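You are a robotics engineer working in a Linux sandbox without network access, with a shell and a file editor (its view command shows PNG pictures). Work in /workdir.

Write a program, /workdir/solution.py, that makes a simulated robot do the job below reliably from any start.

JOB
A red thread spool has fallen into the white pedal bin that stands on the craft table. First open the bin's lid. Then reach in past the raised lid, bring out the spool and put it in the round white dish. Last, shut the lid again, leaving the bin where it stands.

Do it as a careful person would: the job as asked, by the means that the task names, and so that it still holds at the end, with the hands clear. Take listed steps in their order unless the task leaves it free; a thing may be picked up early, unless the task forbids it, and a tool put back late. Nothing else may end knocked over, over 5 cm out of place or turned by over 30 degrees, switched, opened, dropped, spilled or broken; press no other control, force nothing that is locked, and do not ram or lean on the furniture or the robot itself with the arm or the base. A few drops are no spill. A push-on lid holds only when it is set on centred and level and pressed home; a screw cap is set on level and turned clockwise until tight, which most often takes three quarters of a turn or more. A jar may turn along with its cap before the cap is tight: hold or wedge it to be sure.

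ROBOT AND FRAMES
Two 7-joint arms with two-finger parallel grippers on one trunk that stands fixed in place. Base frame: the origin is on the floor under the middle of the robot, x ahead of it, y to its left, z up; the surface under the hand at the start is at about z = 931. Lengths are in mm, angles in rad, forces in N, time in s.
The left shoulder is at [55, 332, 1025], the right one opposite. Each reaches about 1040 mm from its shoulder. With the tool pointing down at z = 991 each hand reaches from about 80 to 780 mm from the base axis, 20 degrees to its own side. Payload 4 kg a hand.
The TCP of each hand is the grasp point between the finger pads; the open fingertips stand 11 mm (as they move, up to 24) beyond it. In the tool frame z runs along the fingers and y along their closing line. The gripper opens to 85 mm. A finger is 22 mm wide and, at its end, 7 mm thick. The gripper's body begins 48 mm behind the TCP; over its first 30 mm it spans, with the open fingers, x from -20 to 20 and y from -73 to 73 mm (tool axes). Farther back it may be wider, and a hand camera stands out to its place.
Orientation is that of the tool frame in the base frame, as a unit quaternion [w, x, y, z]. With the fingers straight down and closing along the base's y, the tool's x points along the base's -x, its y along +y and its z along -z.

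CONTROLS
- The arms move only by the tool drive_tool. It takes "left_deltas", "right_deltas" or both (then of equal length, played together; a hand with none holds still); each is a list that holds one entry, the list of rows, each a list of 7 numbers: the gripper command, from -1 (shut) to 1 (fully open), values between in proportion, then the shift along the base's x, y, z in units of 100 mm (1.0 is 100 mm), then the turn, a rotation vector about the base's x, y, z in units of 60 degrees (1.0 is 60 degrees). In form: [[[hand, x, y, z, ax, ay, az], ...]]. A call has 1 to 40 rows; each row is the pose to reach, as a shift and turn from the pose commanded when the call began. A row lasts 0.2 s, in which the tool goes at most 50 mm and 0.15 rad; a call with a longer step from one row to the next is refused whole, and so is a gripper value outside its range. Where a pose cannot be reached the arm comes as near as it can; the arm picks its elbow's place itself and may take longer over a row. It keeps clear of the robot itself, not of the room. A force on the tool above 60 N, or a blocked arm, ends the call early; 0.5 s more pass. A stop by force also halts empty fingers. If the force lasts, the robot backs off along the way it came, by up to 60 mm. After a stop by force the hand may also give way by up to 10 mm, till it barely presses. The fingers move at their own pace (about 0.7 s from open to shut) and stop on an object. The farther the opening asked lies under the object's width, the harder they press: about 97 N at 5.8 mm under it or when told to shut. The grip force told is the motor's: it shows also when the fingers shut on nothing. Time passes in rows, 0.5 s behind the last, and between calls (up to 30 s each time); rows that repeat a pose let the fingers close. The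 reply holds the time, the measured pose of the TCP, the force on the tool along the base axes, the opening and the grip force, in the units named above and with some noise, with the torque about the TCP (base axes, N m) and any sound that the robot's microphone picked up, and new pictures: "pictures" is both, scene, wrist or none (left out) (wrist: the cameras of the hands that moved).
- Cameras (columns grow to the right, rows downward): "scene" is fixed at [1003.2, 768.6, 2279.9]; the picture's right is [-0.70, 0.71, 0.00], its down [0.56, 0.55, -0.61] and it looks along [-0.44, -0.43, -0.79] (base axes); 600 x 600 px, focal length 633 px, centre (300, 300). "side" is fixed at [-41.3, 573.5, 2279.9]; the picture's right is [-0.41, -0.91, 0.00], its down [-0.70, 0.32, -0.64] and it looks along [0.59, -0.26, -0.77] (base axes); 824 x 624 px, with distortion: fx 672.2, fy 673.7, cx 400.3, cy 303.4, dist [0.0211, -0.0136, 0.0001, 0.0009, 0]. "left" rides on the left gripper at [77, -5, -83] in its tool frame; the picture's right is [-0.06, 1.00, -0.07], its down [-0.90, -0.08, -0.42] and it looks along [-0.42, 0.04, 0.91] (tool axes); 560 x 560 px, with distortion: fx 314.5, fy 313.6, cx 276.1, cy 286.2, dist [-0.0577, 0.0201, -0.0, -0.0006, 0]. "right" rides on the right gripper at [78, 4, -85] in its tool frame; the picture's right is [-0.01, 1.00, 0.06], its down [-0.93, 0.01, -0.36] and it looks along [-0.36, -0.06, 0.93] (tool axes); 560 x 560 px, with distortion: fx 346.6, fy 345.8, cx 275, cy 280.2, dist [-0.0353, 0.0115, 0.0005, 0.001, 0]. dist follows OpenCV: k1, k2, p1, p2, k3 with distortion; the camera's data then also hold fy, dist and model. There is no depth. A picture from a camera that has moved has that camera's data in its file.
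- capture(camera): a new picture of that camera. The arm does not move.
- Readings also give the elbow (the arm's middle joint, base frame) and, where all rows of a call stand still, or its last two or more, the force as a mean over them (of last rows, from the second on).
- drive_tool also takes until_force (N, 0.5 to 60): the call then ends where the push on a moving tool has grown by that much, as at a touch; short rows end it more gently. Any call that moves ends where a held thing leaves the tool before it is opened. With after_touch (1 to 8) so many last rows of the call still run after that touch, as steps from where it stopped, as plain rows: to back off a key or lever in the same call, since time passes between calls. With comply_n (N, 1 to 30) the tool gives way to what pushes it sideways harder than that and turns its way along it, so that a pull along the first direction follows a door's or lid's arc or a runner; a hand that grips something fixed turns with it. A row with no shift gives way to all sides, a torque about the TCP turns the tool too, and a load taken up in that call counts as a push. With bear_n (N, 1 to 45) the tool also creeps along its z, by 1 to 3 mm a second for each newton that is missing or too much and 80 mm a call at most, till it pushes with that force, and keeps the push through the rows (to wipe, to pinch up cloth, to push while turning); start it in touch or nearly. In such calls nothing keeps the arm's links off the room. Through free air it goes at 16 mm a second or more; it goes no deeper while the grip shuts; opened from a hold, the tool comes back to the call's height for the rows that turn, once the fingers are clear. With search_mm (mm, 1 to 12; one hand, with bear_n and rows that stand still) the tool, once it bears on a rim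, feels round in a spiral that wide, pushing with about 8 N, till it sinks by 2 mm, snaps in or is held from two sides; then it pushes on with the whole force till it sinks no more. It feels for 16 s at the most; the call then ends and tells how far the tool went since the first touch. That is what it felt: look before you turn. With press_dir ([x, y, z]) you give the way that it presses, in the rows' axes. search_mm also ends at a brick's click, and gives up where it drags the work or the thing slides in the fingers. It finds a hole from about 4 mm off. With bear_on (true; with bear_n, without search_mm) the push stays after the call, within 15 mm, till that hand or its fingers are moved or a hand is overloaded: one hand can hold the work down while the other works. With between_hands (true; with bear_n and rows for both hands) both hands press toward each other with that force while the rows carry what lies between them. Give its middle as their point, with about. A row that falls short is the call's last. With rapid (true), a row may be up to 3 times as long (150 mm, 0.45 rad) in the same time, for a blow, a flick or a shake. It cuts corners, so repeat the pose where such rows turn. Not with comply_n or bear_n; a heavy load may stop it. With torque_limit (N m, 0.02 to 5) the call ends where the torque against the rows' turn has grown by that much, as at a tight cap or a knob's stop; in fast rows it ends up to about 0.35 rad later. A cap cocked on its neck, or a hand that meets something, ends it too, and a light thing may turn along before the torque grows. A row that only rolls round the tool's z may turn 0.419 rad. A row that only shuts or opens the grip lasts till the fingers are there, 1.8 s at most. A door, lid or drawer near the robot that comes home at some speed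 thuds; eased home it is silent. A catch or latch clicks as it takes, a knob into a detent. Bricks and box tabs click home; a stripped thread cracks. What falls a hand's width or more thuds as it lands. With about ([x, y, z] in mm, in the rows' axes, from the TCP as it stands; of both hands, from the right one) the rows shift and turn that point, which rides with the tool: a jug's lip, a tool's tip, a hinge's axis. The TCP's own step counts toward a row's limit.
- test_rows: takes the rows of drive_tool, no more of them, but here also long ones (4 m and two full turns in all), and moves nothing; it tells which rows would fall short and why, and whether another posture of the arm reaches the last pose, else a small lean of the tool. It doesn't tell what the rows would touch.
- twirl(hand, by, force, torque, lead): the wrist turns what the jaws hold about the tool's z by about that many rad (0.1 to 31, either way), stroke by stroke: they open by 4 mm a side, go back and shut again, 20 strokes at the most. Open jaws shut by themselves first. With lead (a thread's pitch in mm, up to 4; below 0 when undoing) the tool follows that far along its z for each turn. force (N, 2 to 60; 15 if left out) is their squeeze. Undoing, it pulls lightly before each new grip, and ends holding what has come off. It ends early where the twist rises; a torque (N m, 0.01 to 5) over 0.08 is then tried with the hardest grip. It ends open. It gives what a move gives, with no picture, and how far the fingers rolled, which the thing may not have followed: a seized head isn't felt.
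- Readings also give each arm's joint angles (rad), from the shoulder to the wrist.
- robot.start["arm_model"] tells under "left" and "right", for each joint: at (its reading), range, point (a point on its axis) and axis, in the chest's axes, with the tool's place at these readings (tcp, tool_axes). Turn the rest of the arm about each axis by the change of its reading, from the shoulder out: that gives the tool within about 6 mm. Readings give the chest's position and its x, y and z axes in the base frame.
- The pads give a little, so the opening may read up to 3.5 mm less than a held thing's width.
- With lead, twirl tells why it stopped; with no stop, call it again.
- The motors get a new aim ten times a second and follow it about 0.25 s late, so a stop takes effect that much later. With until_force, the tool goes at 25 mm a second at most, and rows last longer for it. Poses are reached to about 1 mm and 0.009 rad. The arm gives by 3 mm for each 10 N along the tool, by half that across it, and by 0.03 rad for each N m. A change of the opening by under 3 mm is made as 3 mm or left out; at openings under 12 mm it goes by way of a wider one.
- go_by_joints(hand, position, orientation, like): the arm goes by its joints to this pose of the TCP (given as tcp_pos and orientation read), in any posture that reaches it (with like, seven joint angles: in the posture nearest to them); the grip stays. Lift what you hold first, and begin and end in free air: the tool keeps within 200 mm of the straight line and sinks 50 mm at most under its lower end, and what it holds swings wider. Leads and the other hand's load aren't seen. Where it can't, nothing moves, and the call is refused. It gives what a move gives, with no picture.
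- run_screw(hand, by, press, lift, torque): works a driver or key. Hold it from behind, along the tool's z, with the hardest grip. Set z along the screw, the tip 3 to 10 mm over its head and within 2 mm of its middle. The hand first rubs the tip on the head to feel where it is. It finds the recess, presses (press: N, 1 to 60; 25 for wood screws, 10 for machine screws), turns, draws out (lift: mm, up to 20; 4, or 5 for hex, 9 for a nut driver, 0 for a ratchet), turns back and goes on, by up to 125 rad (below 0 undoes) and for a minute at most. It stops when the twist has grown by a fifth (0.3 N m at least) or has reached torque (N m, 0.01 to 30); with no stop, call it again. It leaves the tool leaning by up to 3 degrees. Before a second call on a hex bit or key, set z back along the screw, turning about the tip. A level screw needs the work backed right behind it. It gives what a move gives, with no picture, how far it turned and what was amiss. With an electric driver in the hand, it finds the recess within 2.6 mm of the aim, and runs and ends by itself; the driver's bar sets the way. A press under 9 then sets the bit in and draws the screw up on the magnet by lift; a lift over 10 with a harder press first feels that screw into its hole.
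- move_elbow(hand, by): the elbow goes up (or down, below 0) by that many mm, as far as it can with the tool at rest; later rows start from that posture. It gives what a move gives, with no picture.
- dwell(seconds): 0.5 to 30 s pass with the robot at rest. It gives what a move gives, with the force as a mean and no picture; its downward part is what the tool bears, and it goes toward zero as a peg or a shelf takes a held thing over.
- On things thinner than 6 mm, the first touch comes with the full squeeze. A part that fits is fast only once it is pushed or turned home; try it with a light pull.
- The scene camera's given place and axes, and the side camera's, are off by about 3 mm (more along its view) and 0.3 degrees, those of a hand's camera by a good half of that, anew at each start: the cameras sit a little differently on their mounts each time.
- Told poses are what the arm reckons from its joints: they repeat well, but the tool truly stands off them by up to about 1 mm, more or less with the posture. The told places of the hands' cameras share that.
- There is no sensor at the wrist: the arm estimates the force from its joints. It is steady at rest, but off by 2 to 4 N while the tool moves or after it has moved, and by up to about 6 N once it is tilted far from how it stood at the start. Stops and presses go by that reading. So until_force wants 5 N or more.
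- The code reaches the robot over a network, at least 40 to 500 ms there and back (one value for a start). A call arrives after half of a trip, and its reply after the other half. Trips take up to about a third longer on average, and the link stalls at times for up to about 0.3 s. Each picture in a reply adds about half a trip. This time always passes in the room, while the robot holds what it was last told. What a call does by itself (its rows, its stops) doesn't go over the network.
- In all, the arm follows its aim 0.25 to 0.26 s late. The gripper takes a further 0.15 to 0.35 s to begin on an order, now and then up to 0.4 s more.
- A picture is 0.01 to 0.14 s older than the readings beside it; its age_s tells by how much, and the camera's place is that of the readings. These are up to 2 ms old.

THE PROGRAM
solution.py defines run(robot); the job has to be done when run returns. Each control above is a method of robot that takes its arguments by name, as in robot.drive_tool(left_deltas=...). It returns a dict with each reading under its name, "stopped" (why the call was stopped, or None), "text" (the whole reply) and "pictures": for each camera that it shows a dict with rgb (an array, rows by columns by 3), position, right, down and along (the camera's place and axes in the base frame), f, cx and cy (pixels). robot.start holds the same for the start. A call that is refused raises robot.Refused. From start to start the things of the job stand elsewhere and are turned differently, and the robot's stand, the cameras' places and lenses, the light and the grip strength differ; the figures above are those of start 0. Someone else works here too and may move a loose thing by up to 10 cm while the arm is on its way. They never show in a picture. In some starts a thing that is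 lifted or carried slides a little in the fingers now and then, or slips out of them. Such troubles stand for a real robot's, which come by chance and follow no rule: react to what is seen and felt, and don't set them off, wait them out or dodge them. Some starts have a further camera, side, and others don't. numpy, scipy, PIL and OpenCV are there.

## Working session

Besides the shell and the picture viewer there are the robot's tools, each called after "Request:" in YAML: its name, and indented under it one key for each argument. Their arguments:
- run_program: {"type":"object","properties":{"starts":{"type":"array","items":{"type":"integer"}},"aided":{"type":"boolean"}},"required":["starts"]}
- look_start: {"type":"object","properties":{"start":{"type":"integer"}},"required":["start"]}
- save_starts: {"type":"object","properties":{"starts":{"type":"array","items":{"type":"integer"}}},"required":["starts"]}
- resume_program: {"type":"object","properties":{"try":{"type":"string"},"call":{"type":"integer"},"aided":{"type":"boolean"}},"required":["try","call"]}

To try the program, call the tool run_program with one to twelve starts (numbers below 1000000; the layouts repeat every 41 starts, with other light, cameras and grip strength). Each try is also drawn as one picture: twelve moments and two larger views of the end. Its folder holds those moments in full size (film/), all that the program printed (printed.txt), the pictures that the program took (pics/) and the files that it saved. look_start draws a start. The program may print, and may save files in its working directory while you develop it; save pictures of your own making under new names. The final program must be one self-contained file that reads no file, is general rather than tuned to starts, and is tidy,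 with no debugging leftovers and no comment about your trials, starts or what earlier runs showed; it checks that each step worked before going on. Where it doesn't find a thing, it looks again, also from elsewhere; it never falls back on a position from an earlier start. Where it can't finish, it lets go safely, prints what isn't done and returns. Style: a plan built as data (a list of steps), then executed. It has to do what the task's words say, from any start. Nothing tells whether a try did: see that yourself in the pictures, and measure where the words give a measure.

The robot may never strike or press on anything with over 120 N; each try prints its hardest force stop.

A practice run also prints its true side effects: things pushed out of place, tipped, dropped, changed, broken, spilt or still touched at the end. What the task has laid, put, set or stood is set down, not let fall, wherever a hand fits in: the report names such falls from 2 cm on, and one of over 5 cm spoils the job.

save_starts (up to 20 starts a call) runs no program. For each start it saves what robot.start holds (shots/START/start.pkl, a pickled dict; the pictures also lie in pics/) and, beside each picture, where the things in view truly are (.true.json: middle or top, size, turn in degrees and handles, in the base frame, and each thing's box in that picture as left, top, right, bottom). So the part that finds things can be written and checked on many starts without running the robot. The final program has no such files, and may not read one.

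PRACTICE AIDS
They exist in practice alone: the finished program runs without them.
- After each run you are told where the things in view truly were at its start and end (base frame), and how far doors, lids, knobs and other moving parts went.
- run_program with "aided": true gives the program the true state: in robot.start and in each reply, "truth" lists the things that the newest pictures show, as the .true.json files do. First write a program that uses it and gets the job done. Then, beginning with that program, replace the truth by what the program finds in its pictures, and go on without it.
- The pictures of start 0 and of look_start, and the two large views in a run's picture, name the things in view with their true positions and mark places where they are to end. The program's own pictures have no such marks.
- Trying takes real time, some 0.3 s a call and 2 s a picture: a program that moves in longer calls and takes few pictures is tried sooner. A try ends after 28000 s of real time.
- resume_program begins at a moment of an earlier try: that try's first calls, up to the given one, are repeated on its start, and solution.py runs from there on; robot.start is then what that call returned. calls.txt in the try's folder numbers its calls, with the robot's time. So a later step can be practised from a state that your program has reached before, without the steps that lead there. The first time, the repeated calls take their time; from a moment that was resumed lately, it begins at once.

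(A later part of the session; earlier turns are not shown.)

```bash
cd /workdir && cat src/c_plan.py
```

```text
# ---------------------------------------------------------------- the bin, the arm's body, the room

LID_OPEN = np.radians(94)     # the hinge's stop
LID_PUSHED = np.radians(92)   # how far the finger takes the lid: past its balance, short of the stop
LID_LEFT = np.radians(-2.3)   # where on the arc the lower finger is well clear of the shut lid's tab


class Bin:
    """The pedal bin. Its parts are laid out in proportion to its radius and height."""

    def __init__(self, x, y, radius, foot, top, facing):
        self.params = np.array([x, y, radius, foot, top, facing], float)
        self.radius, self.foot, self.top, self.facing = radius, foot, top, facing
        self.height = top - foot
        self.floor, self.bore = foot + 0.07 * self.height, 0.925 * radius
        self.mouth = np.array([x, y, top], float)
        front = level(facing)
        self.axes = np.column_stack([front, np.cross(UP, front), UP])
        self.hinge = self.mouth - radius * front + 4 * UP
        self.tab_end, self.tab_half = 2.16 * radius, 0.3 * radius

    def shifted(self, shift):
        return Bin(*self.mouth[:2] + shift[:2], *self.params[2:])

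    def axis_at(self, z):
        return self.mouth + np.multiply.outer(np.asarray(z) - self.top, UP)

    def lid_axes(self, angle):
        """Columns: from the hinge to the tab, along the hinge, out of the lid's top."""
        return self.axes @ turn((0, -1, 0), angle)

    def distance(self, points, lid, hollow):
        r = self.radius
        p = (points - self.mouth) @ self.axes
        out = np.hypot(p[..., 0], p[..., 1]) - 0.955 * r
        wall = outside((np.abs(out) if hollow else out) - 0.03 * r, p[..., 2])
        pedal = outside(np.abs(p[..., 0] - 1.2 * r) - 0.22 * r, np.abs(p[..., 1]) - 0.4 * r,
                        p[..., 2] + 0.86 * self.height)
        hinge = outside(np.abs(p[..., 0] + 0.98 * r) - 0.07 * r, np.abs(p[..., 1]) - 0.3 * r,
                        np.abs(p[..., 2] + 15) - 25)
        p = (points - self.hinge) @ self.lid_axes(lid)
        out = np.hypot(p[..., 0] - r, p[..., 1]) - 0.98 * r
        cover = outside(out, np.maximum(-2 - p[..., 2], p[..., 2] - dome(-out)))
        tab = outside(np.abs(p[..., 0] - 2.05 * r) - 0.14 * r, np.abs(p[..., 1]) - self.tab_half,
                      np.abs(p[..., 2] - 2) - 3)
        return np.minimum.reduce([wall, pedal, hinge, cover, tab])

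    def outline(self, eye, lid):
        """The edges seen from outside: of the dark bands, the sides, the mouth, the lid, its tab and the pedal."""
        r, h = self.radius, self.height
        toward, half = azimuth(eye - self.mouth), np.arccos(min(r / np.hypot(*(eye - self.mouth)[:2]), 0.99))
        near = level(toward + half * np.linspace(-0.92, 0.92, 26))
        far = level(toward + np.pi + (np.pi - half) * np.linspace(-1, 1, 30))
        lines = [(self.axis_at(self.top - 7) + 0.988 * r * near, True),
                 (self.axis_at(self.foot + 25.5) + 0.973 * r * near[::-1], True),
                 (self.mouth + (0.96 if lid > 0.5 else np.nan) * r * far, True)]
        lines += [(self.axis_at(self.foot + h * np.linspace(0.12, 0.92, 12)) + 0.977 * r * level(toward + side), False)
                  for side in (-half, half)]
        axes = self.lid_axes(lid)
        middle = self.hinge + r * axes[:, 0]
        lines.append(silhouette(eye, middle, axes, r * np.array([0.992, 0.992, 0.9, 0.8, 0.5]),
                                h * np.array([-0.004, 0.0255, 0.057, 0.075, 0.102])))
        lines += dark_plate(eye, middle, axes, 0.96 * r, 1.153 * r, 0.287 * r, 2.5, 6.0)
        return lines + dark_plate(eye, self.axis_at(self.foot), self.axes, r, 1.39 * r, 0.373 * r, 0.102 * h, 0.122 * h)


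class Spool:
    """The spool on the level `base`: standing, or lying with its axis at the azimuth `heading`."""

    def __init__(self, x, y, base, radius, heading=0.0, lying=False):
        self.params = np.array([x, y, base, radius, heading, lying], float)
        self.radius, self.length, self.lying = radius, 3.06 * radius, bool(lying)
        self.axis = level(heading) if lying else UP
        self.height, self.span = (2 * radius, self.length) if lying else (self.length, 2 * radius)
        self.centre, self.top = np.array([x, y, base + self.height / 2]), np.array([x, y, base + self.height])

    def shifted(self, shift):
        return Spool(*self.params[:3] + shift, *self.params[3:])

    def headings(self, toward):
        """The sides on which the hand camera may be for the fingers to close on the spool's flanges."""
        return azimuth(self.axis) + np.radians([-90, 90]) if self.lying else toward + np.radians(range(-160, 161, 20))

    def facing(self, eye):
        """Axes with the first across the spool toward the eye and the third out of its nearer end."""
        sight = unit(eye - self.centre)
        return tool_frame(self.axis * (1 if sight @ self.axis > 0 else -1), sight), abs(sight @ self.axis) > 0.85

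    def outline(self, eye):
        """The edges seen: of the nearer flange and, unless it is seen end on, of the other one and the thread."""
        axes, end_on = self.facing(eye)
        r, end, shown = self.radius, self.length / 2 * UP, np.nan if end_on else 1
        lines = [0.97 * end + r * level(np.radians(range(0, 360, 15))), shown * r * level(np.linspace(-1.3, 1.3, 10)) - end]
        lines += [np.linspace(-0.6 * end, 0.4 * end, 8) + [0, shown * side * r, 0] for side in (-0.89, 0.89)]
        return [(self.centre + line @ axes.T, False) for line in lines]

    def surfaces(self, eye):
        """Points seen on the thread (end on: round the spool), and points on the flanges."""
        axes, end_on = self.facing(eye)
        r, end = self.radius, self.length / 2 * UP
        ring, arc = r * level(np.radians(range(0, 360, 45))), r * level(np.linspace(-0.9, 0.9, 5))
        if end_on:
            thread, flanges = [end + 1.6 * ring], [end + 0.6 * ring]
        else:
            thread = [0.89 * arc + share * end for share in (-0.6, -0.3, 0, 0.3)]
            flanges = [end + 0.6 * ring, arc + 0.93 * end, arc - 0.93 * end]
        return [self.centre + np.concatenate(part) @ axes.T for part in (thread, flanges)]


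class Dish:
    """The dish, by the radius of its rim and the level that it stands on."""

    def __init__(self, x, y, foot, radius):
        self.radius, self.foot = radius, np.array([x, y, foot])
        self.rim, self.floor = self.foot + 0.63 * radius * UP, self.foot + 7 * UP

    def outline(self, eye):
        return [silhouette(eye, self.foot, np.eye(3), *self.radius * np.array([[1.008, 0.85], [0.61, 0.25]]))]


def silhouette(eye, origin, axes, radii, heights, count=48):
    """The outline of a convex body that is round about the third of these axes."""
    eye = (eye - origin) @ axes
    around = level(np.linspace(0, 2 * np.pi, count, endpoint=False))
    outmost = np.argmax((radii - (around @ eye)[:, None]) / np.maximum(np.abs(eye[2] - heights), 1), 1)
    return origin + (radii[outmost, None] * around + heights[outmost, None] * UP) @ axes.T, False


def dark_plate(eye, origin, axes, root, end, half, bottom, top):
    """The three free edges of a dark plate that sticks out along the first of these axes."""
    eye = (eye - origin) @ axes
    corner, above, lines = (end - root) / 4, eye[2] > bottom, []
    for a, b, faced, count in (((root + corner, -half), (end - corner, -half), eye[1] < -half, 5),
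                               ((end, corner - half), (end, half - corner), eye[0] > end, 8),
                               ((end - corner, half), (root + corner, half), eye[1] > half, 5)):
        z = bottom if faced == above else top
        lines.append((origin + np.linspace([*a, z], [*b, z], count)[::1 if above else -1] @ axes.T, True))
    return lines


def dome(inset):
    """Height of the lid's top over the hinge, this far in from its rim."""
    return np.clip(9 + 0.7 * inset, 9, 32)


def outside(*excess):
    """Signed distance from a solid, given by how much a point exceeds each of its bounds."""
    return np.sqrt(sum(np.maximum(e, 0) ** 2 for e in excess)) + np.minimum(np.maximum.reduce(excess), 0)


def fingertip(opening):
    """How far the fingertips stand beyond the TCP at this opening."""
    return np.sqrt(57 ** 2 - (opening / 2 - 5) ** 2) - 32.5


class Body:
    """An arm with its hand, as a set of balls."""

    def __init__(self, chain, camera, opening, fingers=True, load=None):
        shoulder, elbow, wrist = chain.points[[1, 3, 5]]
        balls = [(2, shoulder + t * (elbow - shoulder), 58) for t in (0.5, 0.65, 0.8)] + [(3, elbow, 68)]
        balls += [(3, elbow + t * (wrist - elbow), r) for t, r in ((0.2, 57), (0.33, 48), (0.42, 44), (0.48, 42), (0.53, 40))]
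        balls += [(3, elbow + t * (wrist - elbow), 39) for t in np.linspace(0.58, 1, 10)]
        balls += [(4, wrist + side * chain.axes[5], 38) for side in (-22, 22)]
        hand = [((0, 0, z), 38) for z in np.linspace(-285, -122, 8)]
        hand += [((-38, 0, -108), 19), ((-38, 0, -92), 19), ((55, 0, -110), 10), (camera, 22)]
        hand += [((60, y, -149), 19) for y in (-34, 0, 34)]
        for side in (-1, 1):
            hand += [((0, side * 18, -76), 27), ((0, side * (48 + 0.09 * opening), -65 - 0.25 * opening), 16)]
            if fingers:
                hand += [((0, side * (opening / 2 + 16), fingertip(opening) - 50), 17)]
                hand += [((x, side * (opening / 2 + 4), fingertip(opening) - z), 4.5)
                         for x in (-7, 7) for z in (4, 18)]
        if load is not None:
            hand.append(load)
        balls += [(6, chain.tcp + chain.tool @ np.array(c, float), r) for c, r in hand]
        self.chain = chain
        self.link, self.centres, self.radii = (np.array(column) for column in zip(*balls))

    def place(self, q):
        rot, shift = self.chain.links(q)
        return np.concatenate([self.centres[self.link == i] @ np.swapaxes(rot[..., i, :, :], -1, -2)
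                               + shift[..., i, None, :] for i in np.unique(self.link)], -2)


class Space:
    """The room as one arm has to mind it, and the ways through it."""

    def __init__(self, body, bin_, lid, others, hollow=False, clutter=0.0):
        self.body, self.chain, self.bin, self.lid = body, body.chain, bin_, lid
        self.others, self.hollow, self.clutter = others, hollow, clutter
        self.bounds = self.chain.limits + [0.12, -0.12]
        self.bounds[3, 0], self.bounds[5, 0] = 0.3, 0.4

    def gaps(self, q, lid=None):
        """The free distance round each ball of the arm."""
        p = self.body.place(q)
        table = outside(p[..., 2] - self.bin.foot - self.clutter, 120 - p[..., 0])
        mast = np.hypot(p[..., 0], p[..., 1]) - np.where(p[..., 2] > 1600, 150, 70)
        plate = outside(p[..., 0] - 150, np.abs(p[..., 1]) - 450, p[..., 2] - 780)
        gap = np.minimum.reduce([self.bin.distance(p, self.lid if lid is None else lid, self.hollow),
                                 table, mast, plate])
        centres, radii = self.others
        apart = np.sum(p * p, -1)[..., None] - 2 * p @ centres.T + np.sum(centres * centres, -1)
        return np.minimum(gap, (np.sqrt(np.abs(apart)) - radii).min(-1)) - self.body.radii

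    def allows(self, q):
        """Whether the joints are well within their limits, and the wrist is not right over the shoulder."""
        with np.errstate(invalid="ignore"):
            return np.all((q >= self.bounds[:, 0]) & (q <= self.bounds[:, 1]), -1) & (self.chain.outreach(q) > 110)

    def choose(self, pos, rot, cost, enough):
        """Of many tool poses, the one with most room for its cost: (index, posture, room), or None."""
        q = self.chain.solve(pos, rot)
        usable = np.flatnonzero(self.allows(q))
        if not len(usable):
            return None
        gaps = self.gaps(q[usable])
        room, elbowroom = gaps.min(-1), gaps[:, self.body.link < 6].min(-1)
        best = np.argmax(np.minimum(room, enough) + 0.4 * np.minimum(elbowroom, 22) - np.broadcast_to(cost, len(q))[usable])
        return usable[best], q[usable[best]], room[best]

    def smooth(self, corners, enough):
        """A path of postures through the corners, bent away from everything nearer than `enough`."""
        corners = np.array(corners)
        along = np.append(0, np.cumsum(np.linalg.norm(np.diff(corners, axis=0), axis=1) + 1e-6))
        count = int(np.clip(along[-1] / 0.1, 16, 36))
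        path = np.column_stack([np.interp(np.linspace(0, along[-1], count), along, c) for c in corners.T])
        scale = np.array([500, 500, 400, 400, 250, 300, 110.0])
        free = [0, 1, 3, 4, 5, 6]
        nudges = np.vstack([np.zeros(7), np.diag(0.2 / scale)[free]])[:, None]

        def cost(x):
            path[1:-1, free] = x.reshape(-1, 6) / scale[free]
            near = np.maximum(1 - self.gaps(path[1:-1] + nudges) / enough, 0)
            crowding = 4000 * np.sum(near ** 3, -1)
            steps = np.diff(path, axis=0) * scale
            slope = (crowding[1:] - crowding[0]).T / 0.2 + 2 * (steps[:-1] - steps[1:])[:, free]
            return crowding[0].sum() + np.sum(steps ** 2), slope.ravel()

        bounds = np.tile(self.bounds[free] * scale[free, None], (count - 2, 1))
        result = optimize.minimize(cost, (path * scale)[1:-1, free].ravel(), jac=True, method="L-BFGS-B",
                                   bounds=bounds, options={"maxiter": 60, "ftol": 1e-4})
        path[1:-1, free] = result.x.reshape(-1, 6) / scale[free]
        return path

    def room(self, path, lid=None):
        """The least free distance along a path of postures; none where a joint meets its limit."""
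        return np.where(self.chain.slack(path) > 0.02, self.gaps(path, lid).min(-1), -np.inf).min(-1)

    def paths(self, start, goal, enough):
        """Paths of postures from one to another: the direct one first, then wider and wider detours."""
        random = np.random.default_rng(0)
        corners = np.array([start, goal])
        for spread in (0.15, 0.3, 0.5, 0.8, 1.1):
            yield ndimage.zoom(self.smooth(corners, enough), (3, 1), order=1, mode="nearest")
            stops = np.clip([start, goal] + random.normal(0, spread, (120, 2, 7)) * [1, 1, 0, 1, 1, 1, 1], *self.bounds.T)
            detours = np.concatenate([np.linspace(a, b, 14, axis=1) for a, b in
                                      ((start, stops[:, 0]), (stops[:, 0], stops[:, 1]), (stops[:, 1], goal))], 1)
            strides = np.linalg.norm(np.gradient(detours, axis=1), axis=-1)
            corners = detours[np.argmin(np.sum(strides * (20 + np.maximum(enough - self.gaps(detours).min(-1), 0) ** 2), 1))]
            yield ndimage.zoom(corners, (3, 1), order=1, mode="nearest")


def grid(*values):
    return [g.ravel() for g in np.meshgrid(*values, indexing="ij")]


def ramp(x, low, high):
    return np.clip((x - low) / (high - low), 0, 1)


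LID_STANDOFF = 50.0   # the fingers come to the lid and leave it along their own length


class Swing:
    """A way for the hand to go along with the lid, whose tab lies loosely between its fingers.

    From shut to open the hand's angle to the lid's edge goes from `skew` to `skew_open`, and it comes
    to point at the lid's underside by `pitch`. As the bin slides easily, the finger that bears the lid
    keeps to one spot of it. Only above the angle `steep`, where the lid weighs little on it, may the
    hand move round the rim, by `bearing`: the tab of the upright lid is often out of reach.
    """

    def __init__(self, bin_, shutting, *style):
        self.bin, self.shutting, self.opening = bin_, shutting, style[-1]
        self.style = [np.asarray(v, float)[..., None] for v in style]

    def hold(self, angles):
        """Tool pose in the lid's axes with the lid on the lower finger, and its play under the upper."""
        bearing, skew, skew_open, pitch, steep, flip, opening = self.style
        r = self.bin.radius
        bearing = bearing * ramp(angles, steep, 1.55)
        skew = bearing + skew + (skew_open - skew) * ramp(angles, 0.1, 1.5)
        pitch = (pitch * ramp(angles, 0.1, LID_PUSHED))[..., None]
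        z = np.sin(pitch) * UP - np.cos(pitch) * level(-skew)
        y = np.cos(pitch) * UP + np.sin(pitch) * level(-skew)
        x = np.cross(y, z)
        outward, jaws = level(-bearing), opening[..., None] * y
        span = 1.06 * r - (0.07 * r + 18) * ramp(np.abs(bearing), 0, 0.2) + 11 * np.abs(np.sum(x * outward, -1))
        tip = [r, 0, 0] + span[..., None] * outward + (0 if self.shutting else jaws)
        across, back = grid((-11, 0, 11), np.arange(0, 37, 4.0))
        upper = tip[..., None, :] + across[:, None] * x[..., None, :] - back[:, None] * z[..., None, :]
        lower = upper - jaws[..., None, :]

        def faces(p):
            inset = 0.98 * r - np.hypot(p[..., 0] - r, p[..., 1])
            on_tab = (p[..., 0] < self.bin.tab_end + 1) & (np.abs(p[..., 1]) < self.bin.tab_half + 1)
            return np.select([inset > -1, on_tab], [-3, 0], 1e3), np.select([inset > -1, on_tab], [dome(inset), 5], -1e3)

        rise = (faces(lower)[0] - lower[..., 2]).min(-1)
        pos = tip + rise[..., None] * UP - jaws / 2 - fingertip(opening)[..., None] * z
        rot = np.stack([flip[..., None] * x, flip[..., None] * y, z], -1)
        return pos, rot, (upper[..., 2] - faces(upper)[1]).min(-1) + rise

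    def poses(self, angles, back=0.0):
        """Tool poses at these lid angles, drawn `back` mm out along the fingers."""
        angles = np.asarray(angles)
        pos, rot, play = self.hold(angles)
        if self.shutting:
            pos = pos - (np.minimum(play, 40) / 2 * ramp(angles, 1.0, 1.4))[..., None] * UP
        axes = self.bin.lid_axes(angles)
        return self.bin.hinge + apply(axes, pos - np.asarray(back)[..., None] * rot[..., 2]), axes @ rot


def plan_swing(space, shutting):
    """The best way for this arm to take the lid through its arc, and the posture to begin in."""
    bin_, chain, lid = space.bin, space.chain, space.lid if shutting else LID_PUSHED
    if shutting:
        ends = np.radians(grid((-100, -80, -60, -40, 0, 40, 60, 80, 100), range(-90, 91, 15), range(0, 49, 8), (25, 42, 58))).T
        ends = ends[np.where(ends[:, 0] == 0, ends[:, 3] > 1, np.abs(ends[:, 1]) < 0.8)]
        openings = np.arange(28, 85, 4.0)
        play = Swing(bin_, True, ends[:, :1], 0, *ends.T[1:, :, None], 1, openings).hold(np.array([lid]))[2][..., 0]
        ends = np.column_stack([ends, openings[np.argmin(np.abs(play - 26), 1)]])[play.max(1) > 16]
    else:
        ends = np.column_stack(grid(0, np.radians(range(-105, 106, 15)), np.radians(range(0, 113, 14)), 1, 45))
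    skew, flip, twist, end = grid(np.radians(range(-90, 91, 10)), (-1, 1), (-0.5, 0, 0.5), range(len(ends)))
    styles = np.column_stack([ends[end, 0], skew, ends[end, 1:4], flip, ends[end, 4]])
    share = np.r_[0, np.linspace(0, 1, 20), 1][::-1 if shutting else 1]
    back = np.r_[LID_STANDOFF, np.zeros(20), LID_STANDOFF]
    angles = LID_LEFT + (lid - LID_LEFT) * share
    usable = slice(None)
    for part in (share == 1, share == 0, slice(None)):
        styles, twist = styles[usable], twist[usable]
        swing = Swing(bin_, shutting, *styles.T)
        q = chain.solve(*swing.poses(angles[part], back[part]), twist[:, None])
        usable = space.allows(q).all(-1)
    strides = np.abs(np.diff(q, axis=1))
    usable &= (swing.hold(angles)[2].min(-1) > 8) & (strides.max((1, 2)) < 0.6)
    cost = ((20 if shutting else 5) * styles[:, 3] ** 2 + 20 * (styles[:, 0] != 0) + 6 * np.abs(styles[:, 0])
            - 20 * styles[:, 4] + 3 * np.abs(styles[:, 1] - styles[:, 2]) + 6 * np.abs(twist)
            + 2 * strides.max(-1).sum(-1) + 8 * strides[..., 0].sum(-1))
    best = [i for i in np.argsort(cost) if usable[i]][:500]
    if not best:
        return None
    styles, cost = styles[best], cost[best]
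    q = chain.follow(q[best, 0], *Swing(bin_, shutting, *styles.T).poses(angles, back))
    room, slack = space.room(q, np.maximum(angles, 0)), chain.slack(q).min(-1)
    cost += (10 * np.abs(q[..., 2]).max(-1) - np.minimum(room, 20) - 40 * np.minimum(slack, 0.35)
             - 15 * np.minimum(q[..., 5].min(-1), 0.8))
    return next(((Swing(bin_, shutting, *styles[i]), q[i, 0]) for i in np.argsort(cost)
                 if room[i] > 6 and slack[i] > 0.08), None)


def hanging(heading, tilt):
    """Tool axes with the fingers down, tilted toward the side `heading` where the hand camera is."""
    tilt = np.asarray(tilt)[..., None]
    return tool_frame(level(heading) * np.sin(tilt) - UP * np.cos(tilt), level(heading) + UP)


def plan_reach(space, place, part, headings):
    """The roomiest posture, fingers about down, that has the point `part` of the tool at `place`; its room."""
    toward = azimuth(place - space.chain.shoulder)
    best, found = (0.0, 0.0), None
    for step, count in ((0.08, 5), (0.015, 4)):
        heading, ahead, aside = grid(headings, *(b + step * np.arange(-count, count + 1) for b in best))
        along = np.outer(ahead, level(toward)) + np.outer(aside, level(toward + np.pi / 2)) - UP
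        rot = tool_frame(along, level(heading))
        cost = np.abs(wrap(heading - toward)) + 4 * np.hypot(ahead, aside) + 12 * np.abs(rot[:, 2, 1])
        found = space.choose(place - rot @ part, rot, cost, 15.0)
        if found is None:
            return None, -np.inf
        headings, best = heading[found[0]], (ahead[found[0]], aside[found[0]])
    return found[1:]


def plan_grasp(space, spool, least):
    """The posture whose fingertips get farthest down past the spool's top, by `least` mm or more; or None."""
    toward = azimuth(spool.centre - space.chain.shoulder)
    for depth in np.linspace(spool.height / 2, least, 5):
        q, room = plan_reach(space, spool.top - depth * UP, fingertip(spool.span) * UP, spool.headings(toward))
        if room > (1.5 if depth < least + 6 else 4):
            return q
    return None


def plan_shove(space, way):
    """A low pose with a side of the open hand near the bin's wall toward `way`, or None.

    Gives the TCP from the bin's mouth, the tool's axes, and how far it has to go to touch.
    """
    bin_, steps, found, merit = space.bin, np.arange(0, 60.0), None, -np.inf
    for z in np.arange(bin_.floor + 115, bin_.top - 0.3 * bin_.height, 10):
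        wall = bin_.axis_at(z) + (bin_.bore - 31) * way
        for side in (-1, 1):
            q, room = plan_reach(space, wall, np.array([0, side * 58.5, -40]), azimuth(way) + side * np.radians([90, 105, 120]))
            if room < 2:
                continue
            balls = space.body.place(q) + np.multiply.outer(steps, way)[:, None]
            gaps = bin_.distance(balls, space.lid, True) - space.body.radii
            touch = np.argmax(gaps.min(1) < 0)
            square = unit((balls[touch, np.argmin(gaps[touch])] - bin_.mouth)[:2]) @ way[:2]
            worth = min(gaps[touch, space.body.link < 6].min(), 15) + min(room, 7) + 100 * square - 0.2 * z
            if worth > merit:
                pos, rot = space.chain.pose(q)
                found, merit = (pos - bin_.mouth, rot, steps[touch]), worth
    return found


def plan_dive(space, depth):
    """A path of postures that takes the TCP from over the bin's mouth down to the level `depth`, or None."""
    bin_, chain = space.bin, space.chain
    toward = azimuth(bin_.mouth - chain.shoulder)
    ahead, aside, tilt = grid(range(-90, 61, 10), range(-45, 46, 15), np.radians(range(-4, 65, 3)))
    offsets = np.outer(ahead, level(toward)) + np.outer(aside, level(toward + np.pi / 2))
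    paths = costs = None
    for z in np.linspace(depth, bin_.top + 90, 9):
        q = chain.solve(bin_.axis_at(z) + offsets, hanging(toward + 0 * tilt, tilt))
        q = q[space.allows(q)]
        if not len(q):
            return None
        crowding = np.maximum(24 - space.gaps(q).min(-1), 0) ** 2
        if paths is None:
            pos, rot = chain.pose(q)
            first = np.argmin(crowding + 0.1 * np.linalg.norm(pos - bin_.axis_at(z), axis=1) + 200 * rot[:, 2, 2])
            paths, costs = q[first][None, None], np.zeros(1)
            continue
        keep = np.argsort(crowding + 20 * np.sum((q - paths[np.argmin(costs), 0]) ** 2, -1))[:250]
        totals = costs + 600 * np.sum((q[keep, None] - paths[:, 0]) ** 2, -1)
        paths = np.concatenate([q[keep, None], paths[totals.argmin(1)]], 1)
        costs = totals.min(1) + crowding[keep]
    path = space.smooth(paths[np.argmin(costs)], 24.0)
    return path if space.room(path) > 4 else None


def plan_set_down(space, held, spot, dish=None):
    """How to set the held spool on a spot, as upright as the arm's reach allows.

    Gives the posture just above, the TCP where the spool should touch, and how much lower it may go; or None.
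    """
    toward = azimuth(spot - space.chain.shoulder)
    swerve, tilt = np.radians(grid(range(-60, 61, 10), range(-16, 73, 2)))
    rot = hanging(toward + swerve, tilt)
    lean = np.arccos(np.abs(rot[:, 2] @ held.axis).clip(0, 1))
    height = held.spool.length / 2 * np.cos(lean) + held.spool.radius * np.sin(lean)
    spare = np.full(len(tilt), 14.0)
    if dish is not None:
        slope = np.maximum(np.abs(tilt), 0.1)
        spare = np.minimum(spare, spot[2] + height + (dish.radius * np.cos(slope) - 14) / np.sin(slope) - dish.rim[2] - 4)
    pos = spot + np.outer(height + np.maximum(-spare, 0), UP) - rot @ held.centre
    down = space.chain.solve(pos, rot)
    cramped = np.where(space.allows(down), np.maximum(-space.gaps(np.nan_to_num(down)).min(-1), 0), 1e3)
    cost = 3 * cramped + 20 * np.minimum(lean, np.pi / 2 - lean + 0.3) + 4 * np.abs(swerve) + 2 * np.abs(tilt)
    cost += 25 * np.maximum(0.6 - np.nan_to_num(down[:, 3]), 0)
    found = space.choose(pos + 45 * UP - 25 * rot[..., 2], rot, cost, 0.0)
    if found is None or cramped[found[0]] > space.clutter - 15:
        return None
    return found[1], pos[found[0]], max(spare[found[0]], 0.0)
```

```bash
cd /workdir && cat src/d_arm.py src/f_run.py
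```

```text
# ---------------------------------------------------------------- moving

Hold = namedtuple("Hold", "spool centre axis")   # the spool's centre and axis in the tool's axes


class Arm:
    """One arm of the robot: its readings and its moves."""

    def __init__(self, robot, name):
        self.robot, self.name, self.held = robot, name, None
        self.chain = Chain(robot.start["arm_model"][name], np.array(robot.start["chest position"]))
        self.read(robot.start)
        self.aim, self.opening = (self.pos, self.rot), min(self.width, 85.0)
        view = View(robot.start["pictures"][name])
        self.eye, self.gaze = (view.eye - self.pos) @ self.rot, view.axes[2] @ self.rot
        self.mount = find_mount(view, self.pos, self.rot, self.width)

    def read(self, reply):
        w, x, y, z = reply[self.name + "_orientation"]
        self.pos, self.rot = np.array(reply[self.name + "_tcp_pos"]), Rotation.from_quat([x, y, z, w]).as_matrix()
        self.q, self.width = np.array(reply[self.name + "_joint angles"]), reply[self.name + "_width"]
        self.force = np.array(reply[self.name + "_ft_force"])
        return reply

    def body(self, opening=None, fingers=True):
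        load = (self.held.centre, 1.9 * self.held.spool.radius) if self.held and fingers else None
        return Body(self.chain, self.eye - 14 * self.gaze, self.width if opening is None else opening, fingers, load)

    def balls(self):
        body = self.body()
        return body.place(self.q), body.radii

    def look(self, arms):
        picture = self.robot.capture(camera=self.name)["pictures"][self.name]
        if self.mount is None and not self.held:
            self.mount = find_mount(View(picture), self.pos, self.rot, self.width)
        view = View(picture, arms)
        if self.mount is not None:
            view.eye += self.mount @ view.axes
        return view

    def drive(self, pos, rot, pace=40.0, **options):
        """Take the tool through these poses at `pace` mm a row; tells why it stopped early, if it did."""
        pos = np.vstack([self.aim[0], pos])
        rot = Rotation.from_matrix([self.aim[1], *np.broadcast_to(rot, (len(pos) - 1, 3, 3))])
        strides = np.maximum(np.linalg.norm(np.diff(pos, axis=0), axis=1) / pace,
                             (rot[1:] * rot[:-1].inv()).magnitude() / min(0.12, pace / 150))
        along = np.append(0, np.cumsum(strides + 1e-6))
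        marks = np.linspace(0, along[-1], int(np.ceil(along[-1])) + 1)[1:]
        for part in np.array_split(marks, np.ceil(len(marks) / 40)):
            places = np.column_stack([np.interp(part, along, c) for c in pos.T])
            frames = Slerp(along, rot)(part).as_matrix()
            rows = np.column_stack([np.full(len(part), self.opening / 42.5 - 1), (places - self.aim[0]) / 100,
                                    turn_between(self.aim[1], frames) / np.radians(60)])
            reply = self.read(self.robot.drive_tool(**{self.name + "_deltas": [rows.tolist()]}, **options))
            if reply["stopped"]:
                self.aim = self.pos, self.rot
                return reply["stopped"]
            self.aim = places[-1], frames[-1]
        slack = 6 + np.linalg.norm(self.force)
        return None if np.linalg.norm(self.pos - pos[-1]) < slack else "the hand fell short"

    def move(self, pos, rot, pace=40.0, **options):
        trouble = self.drive(pos, rot, pace, **options)
        if trouble:
            raise Failed(trouble)

    def open_to(self, opening):
        self.opening = float(opening)
        self.drive(*self.aim)

    def grip(self, spool, centre, axis):
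        """Shut the fingers on the spool, whose centre and axis these are; open them again if they miss it."""
        opening = self.opening
        self.open_to(max(spool.span - 11, 13))
        if abs(self.width - spool.span) < 7:
            self.held = Hold(spool, (centre - self.pos) @ self.rot * [1, 0, 1], axis @ self.rot)
        else:
            self.open_to(opening)

    def holds(self):
        if self.held and self.width < self.opening + 2:
            self.held = None
        return self.held is not None

    def let_go(self):
        self.held = None
        self.open_to(self.width + 14)

    def draw_back(self, distance):
        self.move(self.aim[0] - distance * self.aim[1][:, 2], self.aim[1], 8)

    def swing_joints(self, q):
        pos, rot = self.chain.pose(q)
        x, y, z, w = Rotation.from_matrix(rot).as_quat().tolist()
        try:
            reply = self.read(self.robot.go_by_joints(hand=self.name, position=pos.tolist(),
                                                      orientation=[w, x, y, z], like=q.tolist()))
        except self.robot.Refused:
            return False
        self.aim = self.pos, self.rot
        if reply["stopped"]:
            raise Failed(reply["stopped"])
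        return True

    def hop(self, q):
        """Go straight to a posture by the joints; where the robot won't, steer the tool the same way."""
        if not self.swing_joints(q):
            for part in np.split(np.linspace(self.q, q, 17)[1:], 4):
                if not self.swing_joints(part[-1]):
                    self.move(*self.chain.pose(part))

    def travel(self, space, goal):
        """Go to a posture by a way that keeps clear of the room."""
        if np.abs(self.q - goal).max() < 0.01:
            return
        need = min(12.0, space.room(np.array([self.q, goal])) - 4)
        path = next((p for p in space.paths(self.q, goal, 45.0) if space.room(p) > need), None)
        if path is None:
            raise Failed("the arm finds no free way")
        need = min(25.0, space.room(path) - 3)
        while len(path) > 1:
            lines = np.linspace(self.q, path[1:], 16, axis=1)
            tcp = self.chain.pose(lines)[0]
            bulge = np.linalg.norm(tcp - np.linspace(tcp[:, 0], tcp[:, -1], 16, axis=1), axis=-1).max(-1)
            sag = tcp[:, [0, -1], 2].min(-1) - tcp[..., 2].min(-1)
            direct = (space.room(lines) > need) & (bulge < 150) & (sag < 35)
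            path = path[1 + max(np.flatnonzero(direct), default=0):]
            self.hop(path[0])

    def thread(self, space, *postures):
        """Steer the tool through a narrow place to the last of these postures, slowly and minding any touch."""
        need = min(3.0, space.room(np.array([self.q, postures[-1]])) - 2)
        poses = self.chain.pose(space.smooth([self.q, *postures], 20.0)[1:])
        if space.room(self.chain.follow(self.q, *poses)) < need:
            raise Failed("the hand finds no free way")
        self.move(*poses, 12, until_force=14)
        self.right_elbow(space)

    def right_elbow(self, space):
        """Bring the elbow back on top where steering the tool has swung it aside."""
        q = self.chain.solve(*self.aim)
        if abs(self.chain.upper * np.sin(self.q[1]) * np.sin(self.q[2])) > 28 and space.room(np.linspace(self.q, q, 9)) > 3:
            self.swing_joints(q)

    def vantage(self, space, target, place):
        """A posture in which the hand camera, near that place, has the target in view above the fingers."""
        sight = target - place
        farther, swerve, nod, roll = grid((0.7, 0.85, 1, 1.2, 1.5), np.radians((-90, -65, -45, -25, -10, 0, 10, 25, 45, 65, 90)),
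                                          np.radians((-30, -20, -10, 0, 10, 20, 30, 45)), np.radians(range(-150, 151, 30)))
        rot = hanging(azimuth(sight) + swerve, np.arccos(-unit(sight)[2]) - nod)
        eye = target - np.linalg.norm(sight) * farther[:, None] * rot[..., 2]
        rot = rot @ turn(UP, roll) @ tool_frame(self.gaze + [0.22, 0, 0], np.eye(3)[0]).T
        cost = 0.04 * np.linalg.norm(eye - place, axis=1) + 15 * np.abs(nod) + 5 * np.abs(roll)
        found = space.choose(eye - rot @ self.eye, rot, cost, 45.0)
        return found[1] if found and found[2] > 15 else None


# ---------------------------------------------------------------- the plan

# `back`: how many steps to go back when the check fails. `vital`: whether the later steps depend on this one.
Step = namedtuple("Step", "name action check back vital", defaults=(0, True))

PLAN = [
    Step("find the bin", Job.find_bin, lambda job: job.bin_found),
    Step("find the dish", Job.find_dish, lambda job: job.dish is not None),
    Step("open the lid", Job.open_lid, Job.lid_is_open),
    Step("bring out the spool", Job.fetch_spool, Job.spool_is_out, back=1),
    Step("put the spool in the dish", Job.put_spool, lambda job: job.spool_placed, back=2),
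    Step("have the bin where it stood", Job.restore_bin, Job.bin_is_home, back=3, vital=False),
    Step("shut the lid", Job.shut_lid, Job.lid_is_shut),
    Step("take the hands away", Job.withdraw, lambda job: job.hands_are_clear() and job.lid_is_shut(), back=1),
]
GIVING_UP = [("lay the spool aside", Job.lay_spool_aside), ("put the bin back", Job.restore_bin),
             ("take the hands away", Job.withdraw)]
TRIES = 4


def attempt(job, name, action):
    try:
        action(job)
    except (Failed, job.robot.Refused) as trouble:
        print(f"{name}: {trouble}")


def run(robot):
    job, at, failures, undone = Job(robot), 0, [0] * len(PLAN), []
    while at < len(PLAN):
        step = PLAN[at]
        attempt(job, step.name, step.action)
        if step.check(job):
            at += 1
            continue
        failures[at] += 1
        if job.bin_found:
            attempt(job, "look at the bin again", Job.measure_bin)
        if failures[at] < TRIES:
            at -= step.back
        elif step.vital:
            undone += PLAN[at:]
            for name, action in GIVING_UP if job.bin_found else []:
                attempt(job, name, action)
            break
        else:
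            undone.append(step)
            at += 1
    print("Not done: " + "; ".join(step.name for step in undone) if undone else "The job is done.")
```

```bash
cd /workdir && cat src/e_job.py
```

```text
# ---------------------------------------------------------------- the job

HOVER = 200.0   # the TCP's height over the bin's floor from which the hand camera sees all of that floor


def required(value, trouble):
    if value is None:
        raise Failed(trouble)
    return value


class Job:
    """What is known of the scene, and the things to do in it. One arm works while the other watches the bin."""

    def __init__(self, robot):
        self.robot = robot
        self.arm, self.other = self.arms = [Arm(robot, name) for name in HANDS]
        self.first_view = View(robot.start["pictures"]["scene"], self.balls())
        self.table_bound = min(arm.pos[2] for arm in self.arms) - 100
        self.bin = self.home = self.dish = self.spool = None
        self.lid = self.deeper = 0.0
        self.bin_found = self.spool_placed = False

    def space(self, clutter=70.0, bin_=None, hollow=False, **details):
        centres, radii = self.other.balls()
        return Space(self.arm.body(**details), bin_ or self.bin, self.lid, (centres, radii + 15), hollow, clutter)

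    def inside(self, bin_=None, **details):
        return self.space(0.0, bin_, True, **details)

    def toward(self, point):
        return azimuth(point - self.arm.chain.shoulder)

    def nearer_arm(self, point):
        return min(self.arms, key=lambda arm: np.linalg.norm(arm.chain.shoulder - point))

    def use(self, arm):
        if arm is self.other:
            self.arm, self.other = self.other, self.arm

    def give_way_to(self, arm):
        """Make this the working arm, and post the other on its own side to watch the bin."""
        self.use(arm)
        self.use(self.other)
        x, y, _ = self.arm.chain.shoulder
        try:
            self.face(self.bin.mouth - 30 * UP, np.array([x + 300, 1.25 * y, self.bin.top + 170]))
        finally:
            self.use(arm)

    def turn_to(self, point):
        if self.nearer_arm(point) is self.other:
            self.give_way_to(self.other)

    # ------------------------------------------------------------ looking

    def balls(self):
        return [np.concatenate(part) for part in zip(*(arm.balls() for arm in self.arms))]

    def look(self, arm=None):
        return (arm or self.arm).look(self.balls())

    def overview(self):
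        return View(self.robot.capture(camera="scene")["pictures"]["scene"], self.balls())

    def face(self, target, place):
        """Bring the hand camera to about that place, looking at the target."""
        space = self.space()
        self.arm.travel(space, required(self.arm.vantage(space, target, place), "the hand finds no place to look from"))

    def look_at(self, target, distance, dip, heading=None):
        heading = self.toward(target) if heading is None else heading
        self.face(target, target + distance * (np.sin(dip) * UP - np.cos(dip) * level(heading)))
        return self.look()

    def middle(self, z):
        return np.array([self.arm.chain.shoulder[0] + 600, 0, z])

    def search(self):
        """Pictures of the table: the scene camera's, and then each hand's from high up."""
        yield self.overview()
        for _ in self.arms:
            arm = self.arm
            for aside in (0.2, 1.8):
                self.use(arm)
                yield self.look_at(self.middle(self.bin.foot) + [0, aside * arm.chain.shoulder[1], 0], 750, 1.1)
            self.use(arm)
            self.give_way_to(self.other)
            yield self.overview()

    def find_bin(self):
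        middle = self.middle(self.arm.chain.shoulder[2] + 220)
        for view in self.search():
            guess, merit = guess_bin(view, np.append(middle[:2], min(middle[2], view.eye[2] - 350)))
            if self.bin is None or merit > 0.4:
                self.bin = Bin(*guess.params[:3], self.table_bound, max(guess.top, self.table_bound + 100), guess.facing)
            if merit > 0.4 and self.survey(view, guess):
                self.give_way_to(self.nearer_arm(self.bin.mouth))
                self.bin_found = True
                return

    def survey(self, view, guess):
        """Measure the bin with both hands' cameras, from ever nearer; tells whether they bear it out."""
        self.give_way_to(self.nearer_arm(guess.mouth))
        views = [view]
        for look in (lambda b: self.look(self.other),
                     lambda b: self.look_at(b.mouth - 100 * UP, 420, 0.6),
                     lambda b: self.look_at(b.mouth + 0.4 * b.radius * level(b.facing) - 30 * UP, 330, 0.9, b.facing + np.pi)):
            views.append(look(guess))
            guess, merit = survey_bin(views, guess)
            if merit < 0.5:
                return False
            self.bin = guess
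            self.turn_to(guess.mouth)
        return True

    def measure_bin(self):
        """See how the lid stands; tells whether the bin is still where it was."""
        views = [self.overview(), self.look(self.other)]
        lids = np.radians(range(20 if any(shows_dark_mouth(view, self.bin) for view in views) else 0, 97, 2))
        if not self.over_bin():
            views.append(self.look())
        seen, lid, merit = track_bin(views, self.bin, self.lid, lids, 0)
        if merit < 0.55:
            seen, lid, merit = max((seen, lid, merit), track_bin(views, self.bin, self.lid, lids, 112), key=lambda t: t[2])
        if merit < 0.35:
            raise Failed("the bin is not seen where it stood")
        stayed = np.linalg.norm(seen.mouth - self.bin.mouth) < 9
        straight = abs(wrap(seen.facing - self.bin.facing)) < 0.03
        self.lid = lid
        self.bin = Bin(*(self.bin if stayed else seen).params[:5], (self.bin if straight else seen).facing)
        return stayed and straight

    def find_dish(self):
        for view in itertools.chain([self.first_view], self.search()):
            guess = find_dish(view, self.middle(self.bin.foot), WORKPLACE)
            self.dish = guess and self.dish_near(guess, self.look_at(guess.rim, 330, 1.0))
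            if self.dish:
                return

    def dish_near(self, guess, view):
        return find_dish(view, np.append(guess.foot[:2], self.bin.foot + 1), (190, 190))

    # ------------------------------------------------------------ the lid

    def swing_lid(self, shutting):
        self.turn_to(self.bin.mouth)
        arm = self.arm
        for _ in range(4):
            swing, q = required(plan_swing(self.space(0.0, opening=60.0, fingers=False), shutting),
                                "the hand finds no way to go along with the lid")
            arm.open_to(swing.opening)
            arm.travel(self.space(), q)
            if self.measure_bin():
                break
        else:
            raise Failed("the bin does not stay in its place")
        if not (self.lid_is_open() if shutting else self.lid_is_shut()):
            return
        first, last = (self.lid, LID_LEFT) if shutting else (LID_LEFT, LID_PUSHED)
        ease = last + np.sign(first - last) * 0.1
        try:
            arm.move(*swing.poses([first]), 8, until_force=12)
            arm.move(*swing.poses(np.linspace(first, ease, 60)), 10)
            arm.move(*swing.poses(np.linspace(ease, last, 4)), 1.5 if shutting else 6)
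            self.lid = max(last, 0.0)
        finally:
            arm.draw_back(LID_STANDOFF)
            self.measure_bin()

    def open_lid(self):
        if not self.lid_is_open():
            self.swing_lid(shutting=False)

    def shut_lid(self):
        if not self.lid_is_shut():
            self.swing_lid(shutting=True)

    def lid_is_open(self):
        return self.lid > np.radians(76)

    def lid_is_shut(self):
        return self.lid < np.radians(3)

    # ------------------------------------------------------------ in the bin

    def way_in(self):
        return required(plan_dive(self.inside(), self.bin.floor + HOVER), "the hand does not fit through the bin's mouth")

    def over_bin(self):
        return np.hypot(*(self.arm.pos - self.bin.mouth)[:2]) < self.bin.bore

    def in_bin(self):
        return self.lid_is_open() and self.over_bin() and self.arm.pos[2] < self.bin.top + 50

    def hover(self):
        path = self.way_in()
        if self.in_bin():
            self.arm.thread(self.inside(), path[-1])
        else:
            self.arm.travel(self.space(), path[0])
            self.arm.thread(self.inside(), *path[1:])

    def look_inside(self):
        """Reach into the bin and take a picture of its floor, which also tells just where the bin stands."""
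        if not self.in_bin():
            self.turn_to(self.bin.mouth)
        self.arm.open_to(48)
        self.hover()
        view = self.look()
        self.bin = required(track_floor(view, self.bin), "the bin's floor is not seen")
        if self.home is None:
            self.home = self.bin.mouth
        return view

    def leave_bin(self):
        if self.in_bin():
            path = self.way_in()
            higher = self.arm.chain.pose(path)[0][:, 2] > self.arm.pos[2] + 10
            if higher[-1]:
                self.hover()
            self.arm.thread(self.inside(), *path[higher][::-1])

    def shove_bin(self, shift):
        """Slide the bin with a knuckle, from inside and low down so that it does not tip."""
        arm, way, opening = self.arm, unit(shift), self.arm.opening
        farther = max(self.bin, self.bin.shifted(shift), key=lambda b: np.linalg.norm(b.mouth - arm.chain.shoulder))
        offset, rot, slack = required(plan_shove(self.inside(farther, opening=85.0), way), "the bin can't be slid")
        pos = self.bin.mouth + offset
        arm.thread(self.inside(), arm.chain.solve(pos, rot))
        arm.open_to(85)
        arm.drive(pos + shift + (slack + 3) * way, rot, 4, until_force=35)
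        shift = max((arm.aim[0] - pos) @ way - slack - 3, 0) * way
        self.bin = self.bin.shifted(shift)
        arm.move(pos + shift, rot, 4)
        arm.open_to(opening)

    def shift_to_reach(self, spool):
        """The least shift of the bin toward the arm with which the forearm clears its rim."""
        way = -level(self.toward(self.home))
        left = self.bin.radius - (self.bin.mouth - self.home) @ way
        for least in (9.0, 4.0):
            for distance in np.append(0, np.linspace(20, left, 7) if left > 20 else []):
                space = self.inside(self.bin.shifted(distance * way), opening=spool.span + 20)
                if plan_grasp(space, spool.shifted(distance * way), min(least, 6.0) if distance == 0 else least) is not None:
                    return distance * way
        raise Failed("the spool lies too deep for the arm")

    def restore_bin(self):
        if self.bin_offset() < 10:
            return
        self.look_inside()
        for _ in range(3):
            if self.bin_offset() < 8:
                break
            self.shove_bin((self.home - self.bin.mouth) * [1, 1, 0])
            self.look_inside()
        self.leave_bin()
        self.measure_bin()

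    def bin_offset(self):
        return 0.0 if self.home is None else np.hypot(*(self.home - self.bin.mouth)[:2])

    def bin_is_home(self):
        return self.bin_offset() < 20 and not self.in_bin()

    # ------------------------------------------------------------ the spool

    def grasp(self, spool):
        """Look once more from just above, then take the spool if it is still there."""
        arm, in_bin = self.arm, self.in_bin()
        arm.open_to(spool.span + 20)
        space = self.space(0.0, hollow=in_bin)
        pos, rot = arm.chain.pose(required(plan_grasp(space, spool, 4.0), "the fingers can't get at the spool"))
        if in_bin:
            arm.thread(space, arm.chain.solve(pos + 42 * UP, rot))
        else:
            arm.travel(self.space(30.0), arm.chain.solve(pos + 42 * UP, rot))
        seen = likeliest_spool(self.look(), [spool], 0.4)
        if seen is None or np.linalg.norm(seen.top - spool.top) > 9:
            return
        pos = pos + seen.top - spool.top
        arm.move(pos + 32 * UP, rot, 6)
        arm.drive(pos - 2 * UP, rot, 4, until_force=8)
        arm.grip(seen, seen.centre, seen.axis)
        arm.drive(pos + 42 * UP, rot, 6)
        self.spool = seen
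        if not arm.holds():
            self.deeper = min(self.deeper + 2, 6)

    def fetch_from_bin(self):
        for _ in range(8):
            spool = find_spool_in_bin(self.look_inside(), self.bin) or self.look_behind_fingers()
            if spool is None:
                break
            spool = spool.shifted(-self.deeper * UP)
            shift = self.shift_to_reach(spool)
            if shift.any():
                self.shove_bin(shift)
                continue
            self.grasp(spool)
            if self.arm.holds():
                break
        self.leave_bin()

    def look_behind_fingers(self):
        """Turn the hand in the bin to see the part of the floor that the fingers hid."""
        for heading in self.toward(self.bin.mouth) + np.radians([-70, 70]):
            q, room = plan_reach(self.inside(), self.bin.axis_at(self.bin.floor + HOVER), np.zeros(3), heading)
            if room > 3:
                self.arm.thread(self.inside(), q)
                spool = find_spool_in_bin(self.look(), self.bin)
                if spool:
                    return spool
        return None

    def fetch_from_table(self):
        """Pick up the spool where it has fallen: at a red spot that was not there at first."""
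        radius, middle = self.spool.radius, self.middle(self.bin.foot + self.spool.radius)
        for view in self.search():
            for spot in new_red_spots(view, self.first_view, middle):
                self.turn_to(spot)
                for _ in range(3):
                    spool = find_spool_near(self.look_at(spot, 300, 1.0), spot, radius)
                    if spool is None:
                        break
                    if np.hypot(*(spool.centre - self.dish.floor)[:2]) < 0.8 * self.dish.radius:
                        return self.check_dish()
                    spot = spool.centre * [1, 1, 0] + middle * UP
                    self.grasp(spool)
                    if self.arm.holds():
                        return

    def fetch_spool(self):
        self.use(next((arm for arm in self.arms if arm.holds()), self.arm))
        places = [self.fetch_from_bin, self.fetch_from_table][::1 if self.over_bin() else -1]
        for fetch in places if self.spool else [self.fetch_from_bin]:
            if not (self.arm.holds() or self.spool_placed):
                fetch()
        self.leave_bin()

    def spool_is_out(self):
        return self.spool_placed or (self.arm.holds() and not self.in_bin())

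    def hand_over(self):
        """Pass the spool to the other hand, which meets it end on and takes its free flange."""
        giver, taker = self.arm, self.other
        spool, centre, axis = giver.held
        if spool.lying:
            raise Failed("the dish is out of reach")
        axis = axis * np.sign(axis[2])
        grip, turned = centre + (fingertip(spool.span) + 0.15 * spool.length) * axis, tool_frame(-axis, np.eye(3)[0])
        pos = np.column_stack(grid(range(350, 651, 50), range(-150, 151, 50), self.bin.foot + np.arange(200, 551, 50)))
        rot = tool_frame(taker.chain.shoulder - giver.chain.shoulder, UP)
        self.use(taker)
        taker.open_to(spool.span + 20)
        space, q = self.space(), taker.chain.solve(pos + rot @ (grip + 60 * axis), rot @ turned)
        room = np.where(space.allows(q), space.gaps(np.nan_to_num(q)).min(-1), -1e3)
        self.use(giver)
        meeting = self.space().choose(pos, rot, 0.01 * np.linalg.norm(pos - pos.mean(0), axis=1) - np.minimum(room, 60), 60)
        giver.travel(self.space(), required(meeting, "the hands find no place to meet")[1])
        self.use(taker)
        pos, rot, axis = giver.pos + giver.rot @ grip, giver.rot @ turned, giver.rot @ axis
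        taker.travel(self.space(), taker.chain.solve(pos + 60 * axis, rot))
        taker.drive(pos, rot, 4, until_force=8)
        taker.grip(spool, giver.pos + giver.rot @ centre, axis)
        if not taker.holds():
            taker.draw_back(60)
            raise Failed("the other hand missed the spool")
        giver.let_go()
        giver.draw_back(60)
        self.give_way_to(taker)

    # ------------------------------------------------------------ the dish

    def landing(self, spot, dish=None):
        return plan_set_down(self.space(55.0, fingers=False), self.arm.held, spot, dish)

    def carry_to(self, spot, dish=None):
        """Bring the spool over a spot; tells how to go on from there."""
        q, pos, spare = required(self.landing(spot, dish), "the place for the spool is out of reach")
        self.arm.travel(self.space(30.0), q)
        if not self.arm.holds():
            raise Failed("the spool slipped from the fingers")
        return pos, self.arm.chain.pose(q)[1], spare

    def set_down(self, pos, rot, spare):
        arm, above = self.arm, self.arm.pos
        if not arm.drive(pos + 8 * UP, rot, 5, until_force=7):
            arm.drive(pos - spare * UP, rot, 1.5, until_force=5)
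        arm.let_go()
        arm.move([arm.pos - 25 * rot[:, 2] + 8 * UP, above + 10 * UP], rot, 8)

    def put_spool(self):
        for _ in range(4):
            if self.spool_placed:
                return
            self.dish = Dish(*self.dish.foot[:2], self.bin.foot + 1, self.dish.radius)
            landing = self.landing(self.dish.floor, self.dish)
            if (landing is None or landing[2] < 5) and self.nearer_arm(self.dish.rim) is self.other:
                self.hand_over()
            pos, rot, spare = self.carry_to(self.dish.floor, self.dish)
            seen = track_dish(self.look(), self.dish)
            if seen:
                self.set_down(pos + seen.floor - self.dish.floor, rot, spare)
                return self.check_dish()
            self.dish = required(self.dish_near(self.dish, self.look_at(self.dish.rim, 400, 1.0)), "the dish is gone")

    def check_dish(self):
        for dip in (1.0, 0.7):
            view = self.look_at(self.dish.rim, 330, dip)
            self.dish = self.dish_near(self.dish, view) or self.dish
            self.spool_placed = shows_spool_in(view, self.dish)
            if self.spool_placed:
                return

    # ------------------------------------------------------------ ending

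    def withdraw(self):
        self.leave_bin()
        self.look_at(self.bin.mouth - 60 * UP, 450, 0.6)
        self.measure_bin()

    def hands_are_clear(self):
        centres, radii = self.balls()
        return np.min(self.bin.distance(centres, self.lid, False) - radii) > 15

    def lay_spool_aside(self):
        """Set the spool down beside the bin if it is held."""
        self.leave_bin()
        for arm in self.arms:
            if arm.holds():
                self.use(arm)
                aside = 2 * self.bin.radius * level(azimuth(self.dish.rim - self.bin.mouth))
                self.set_down(*self.carry_to(self.bin.axis_at(self.bin.foot) + aside))
```

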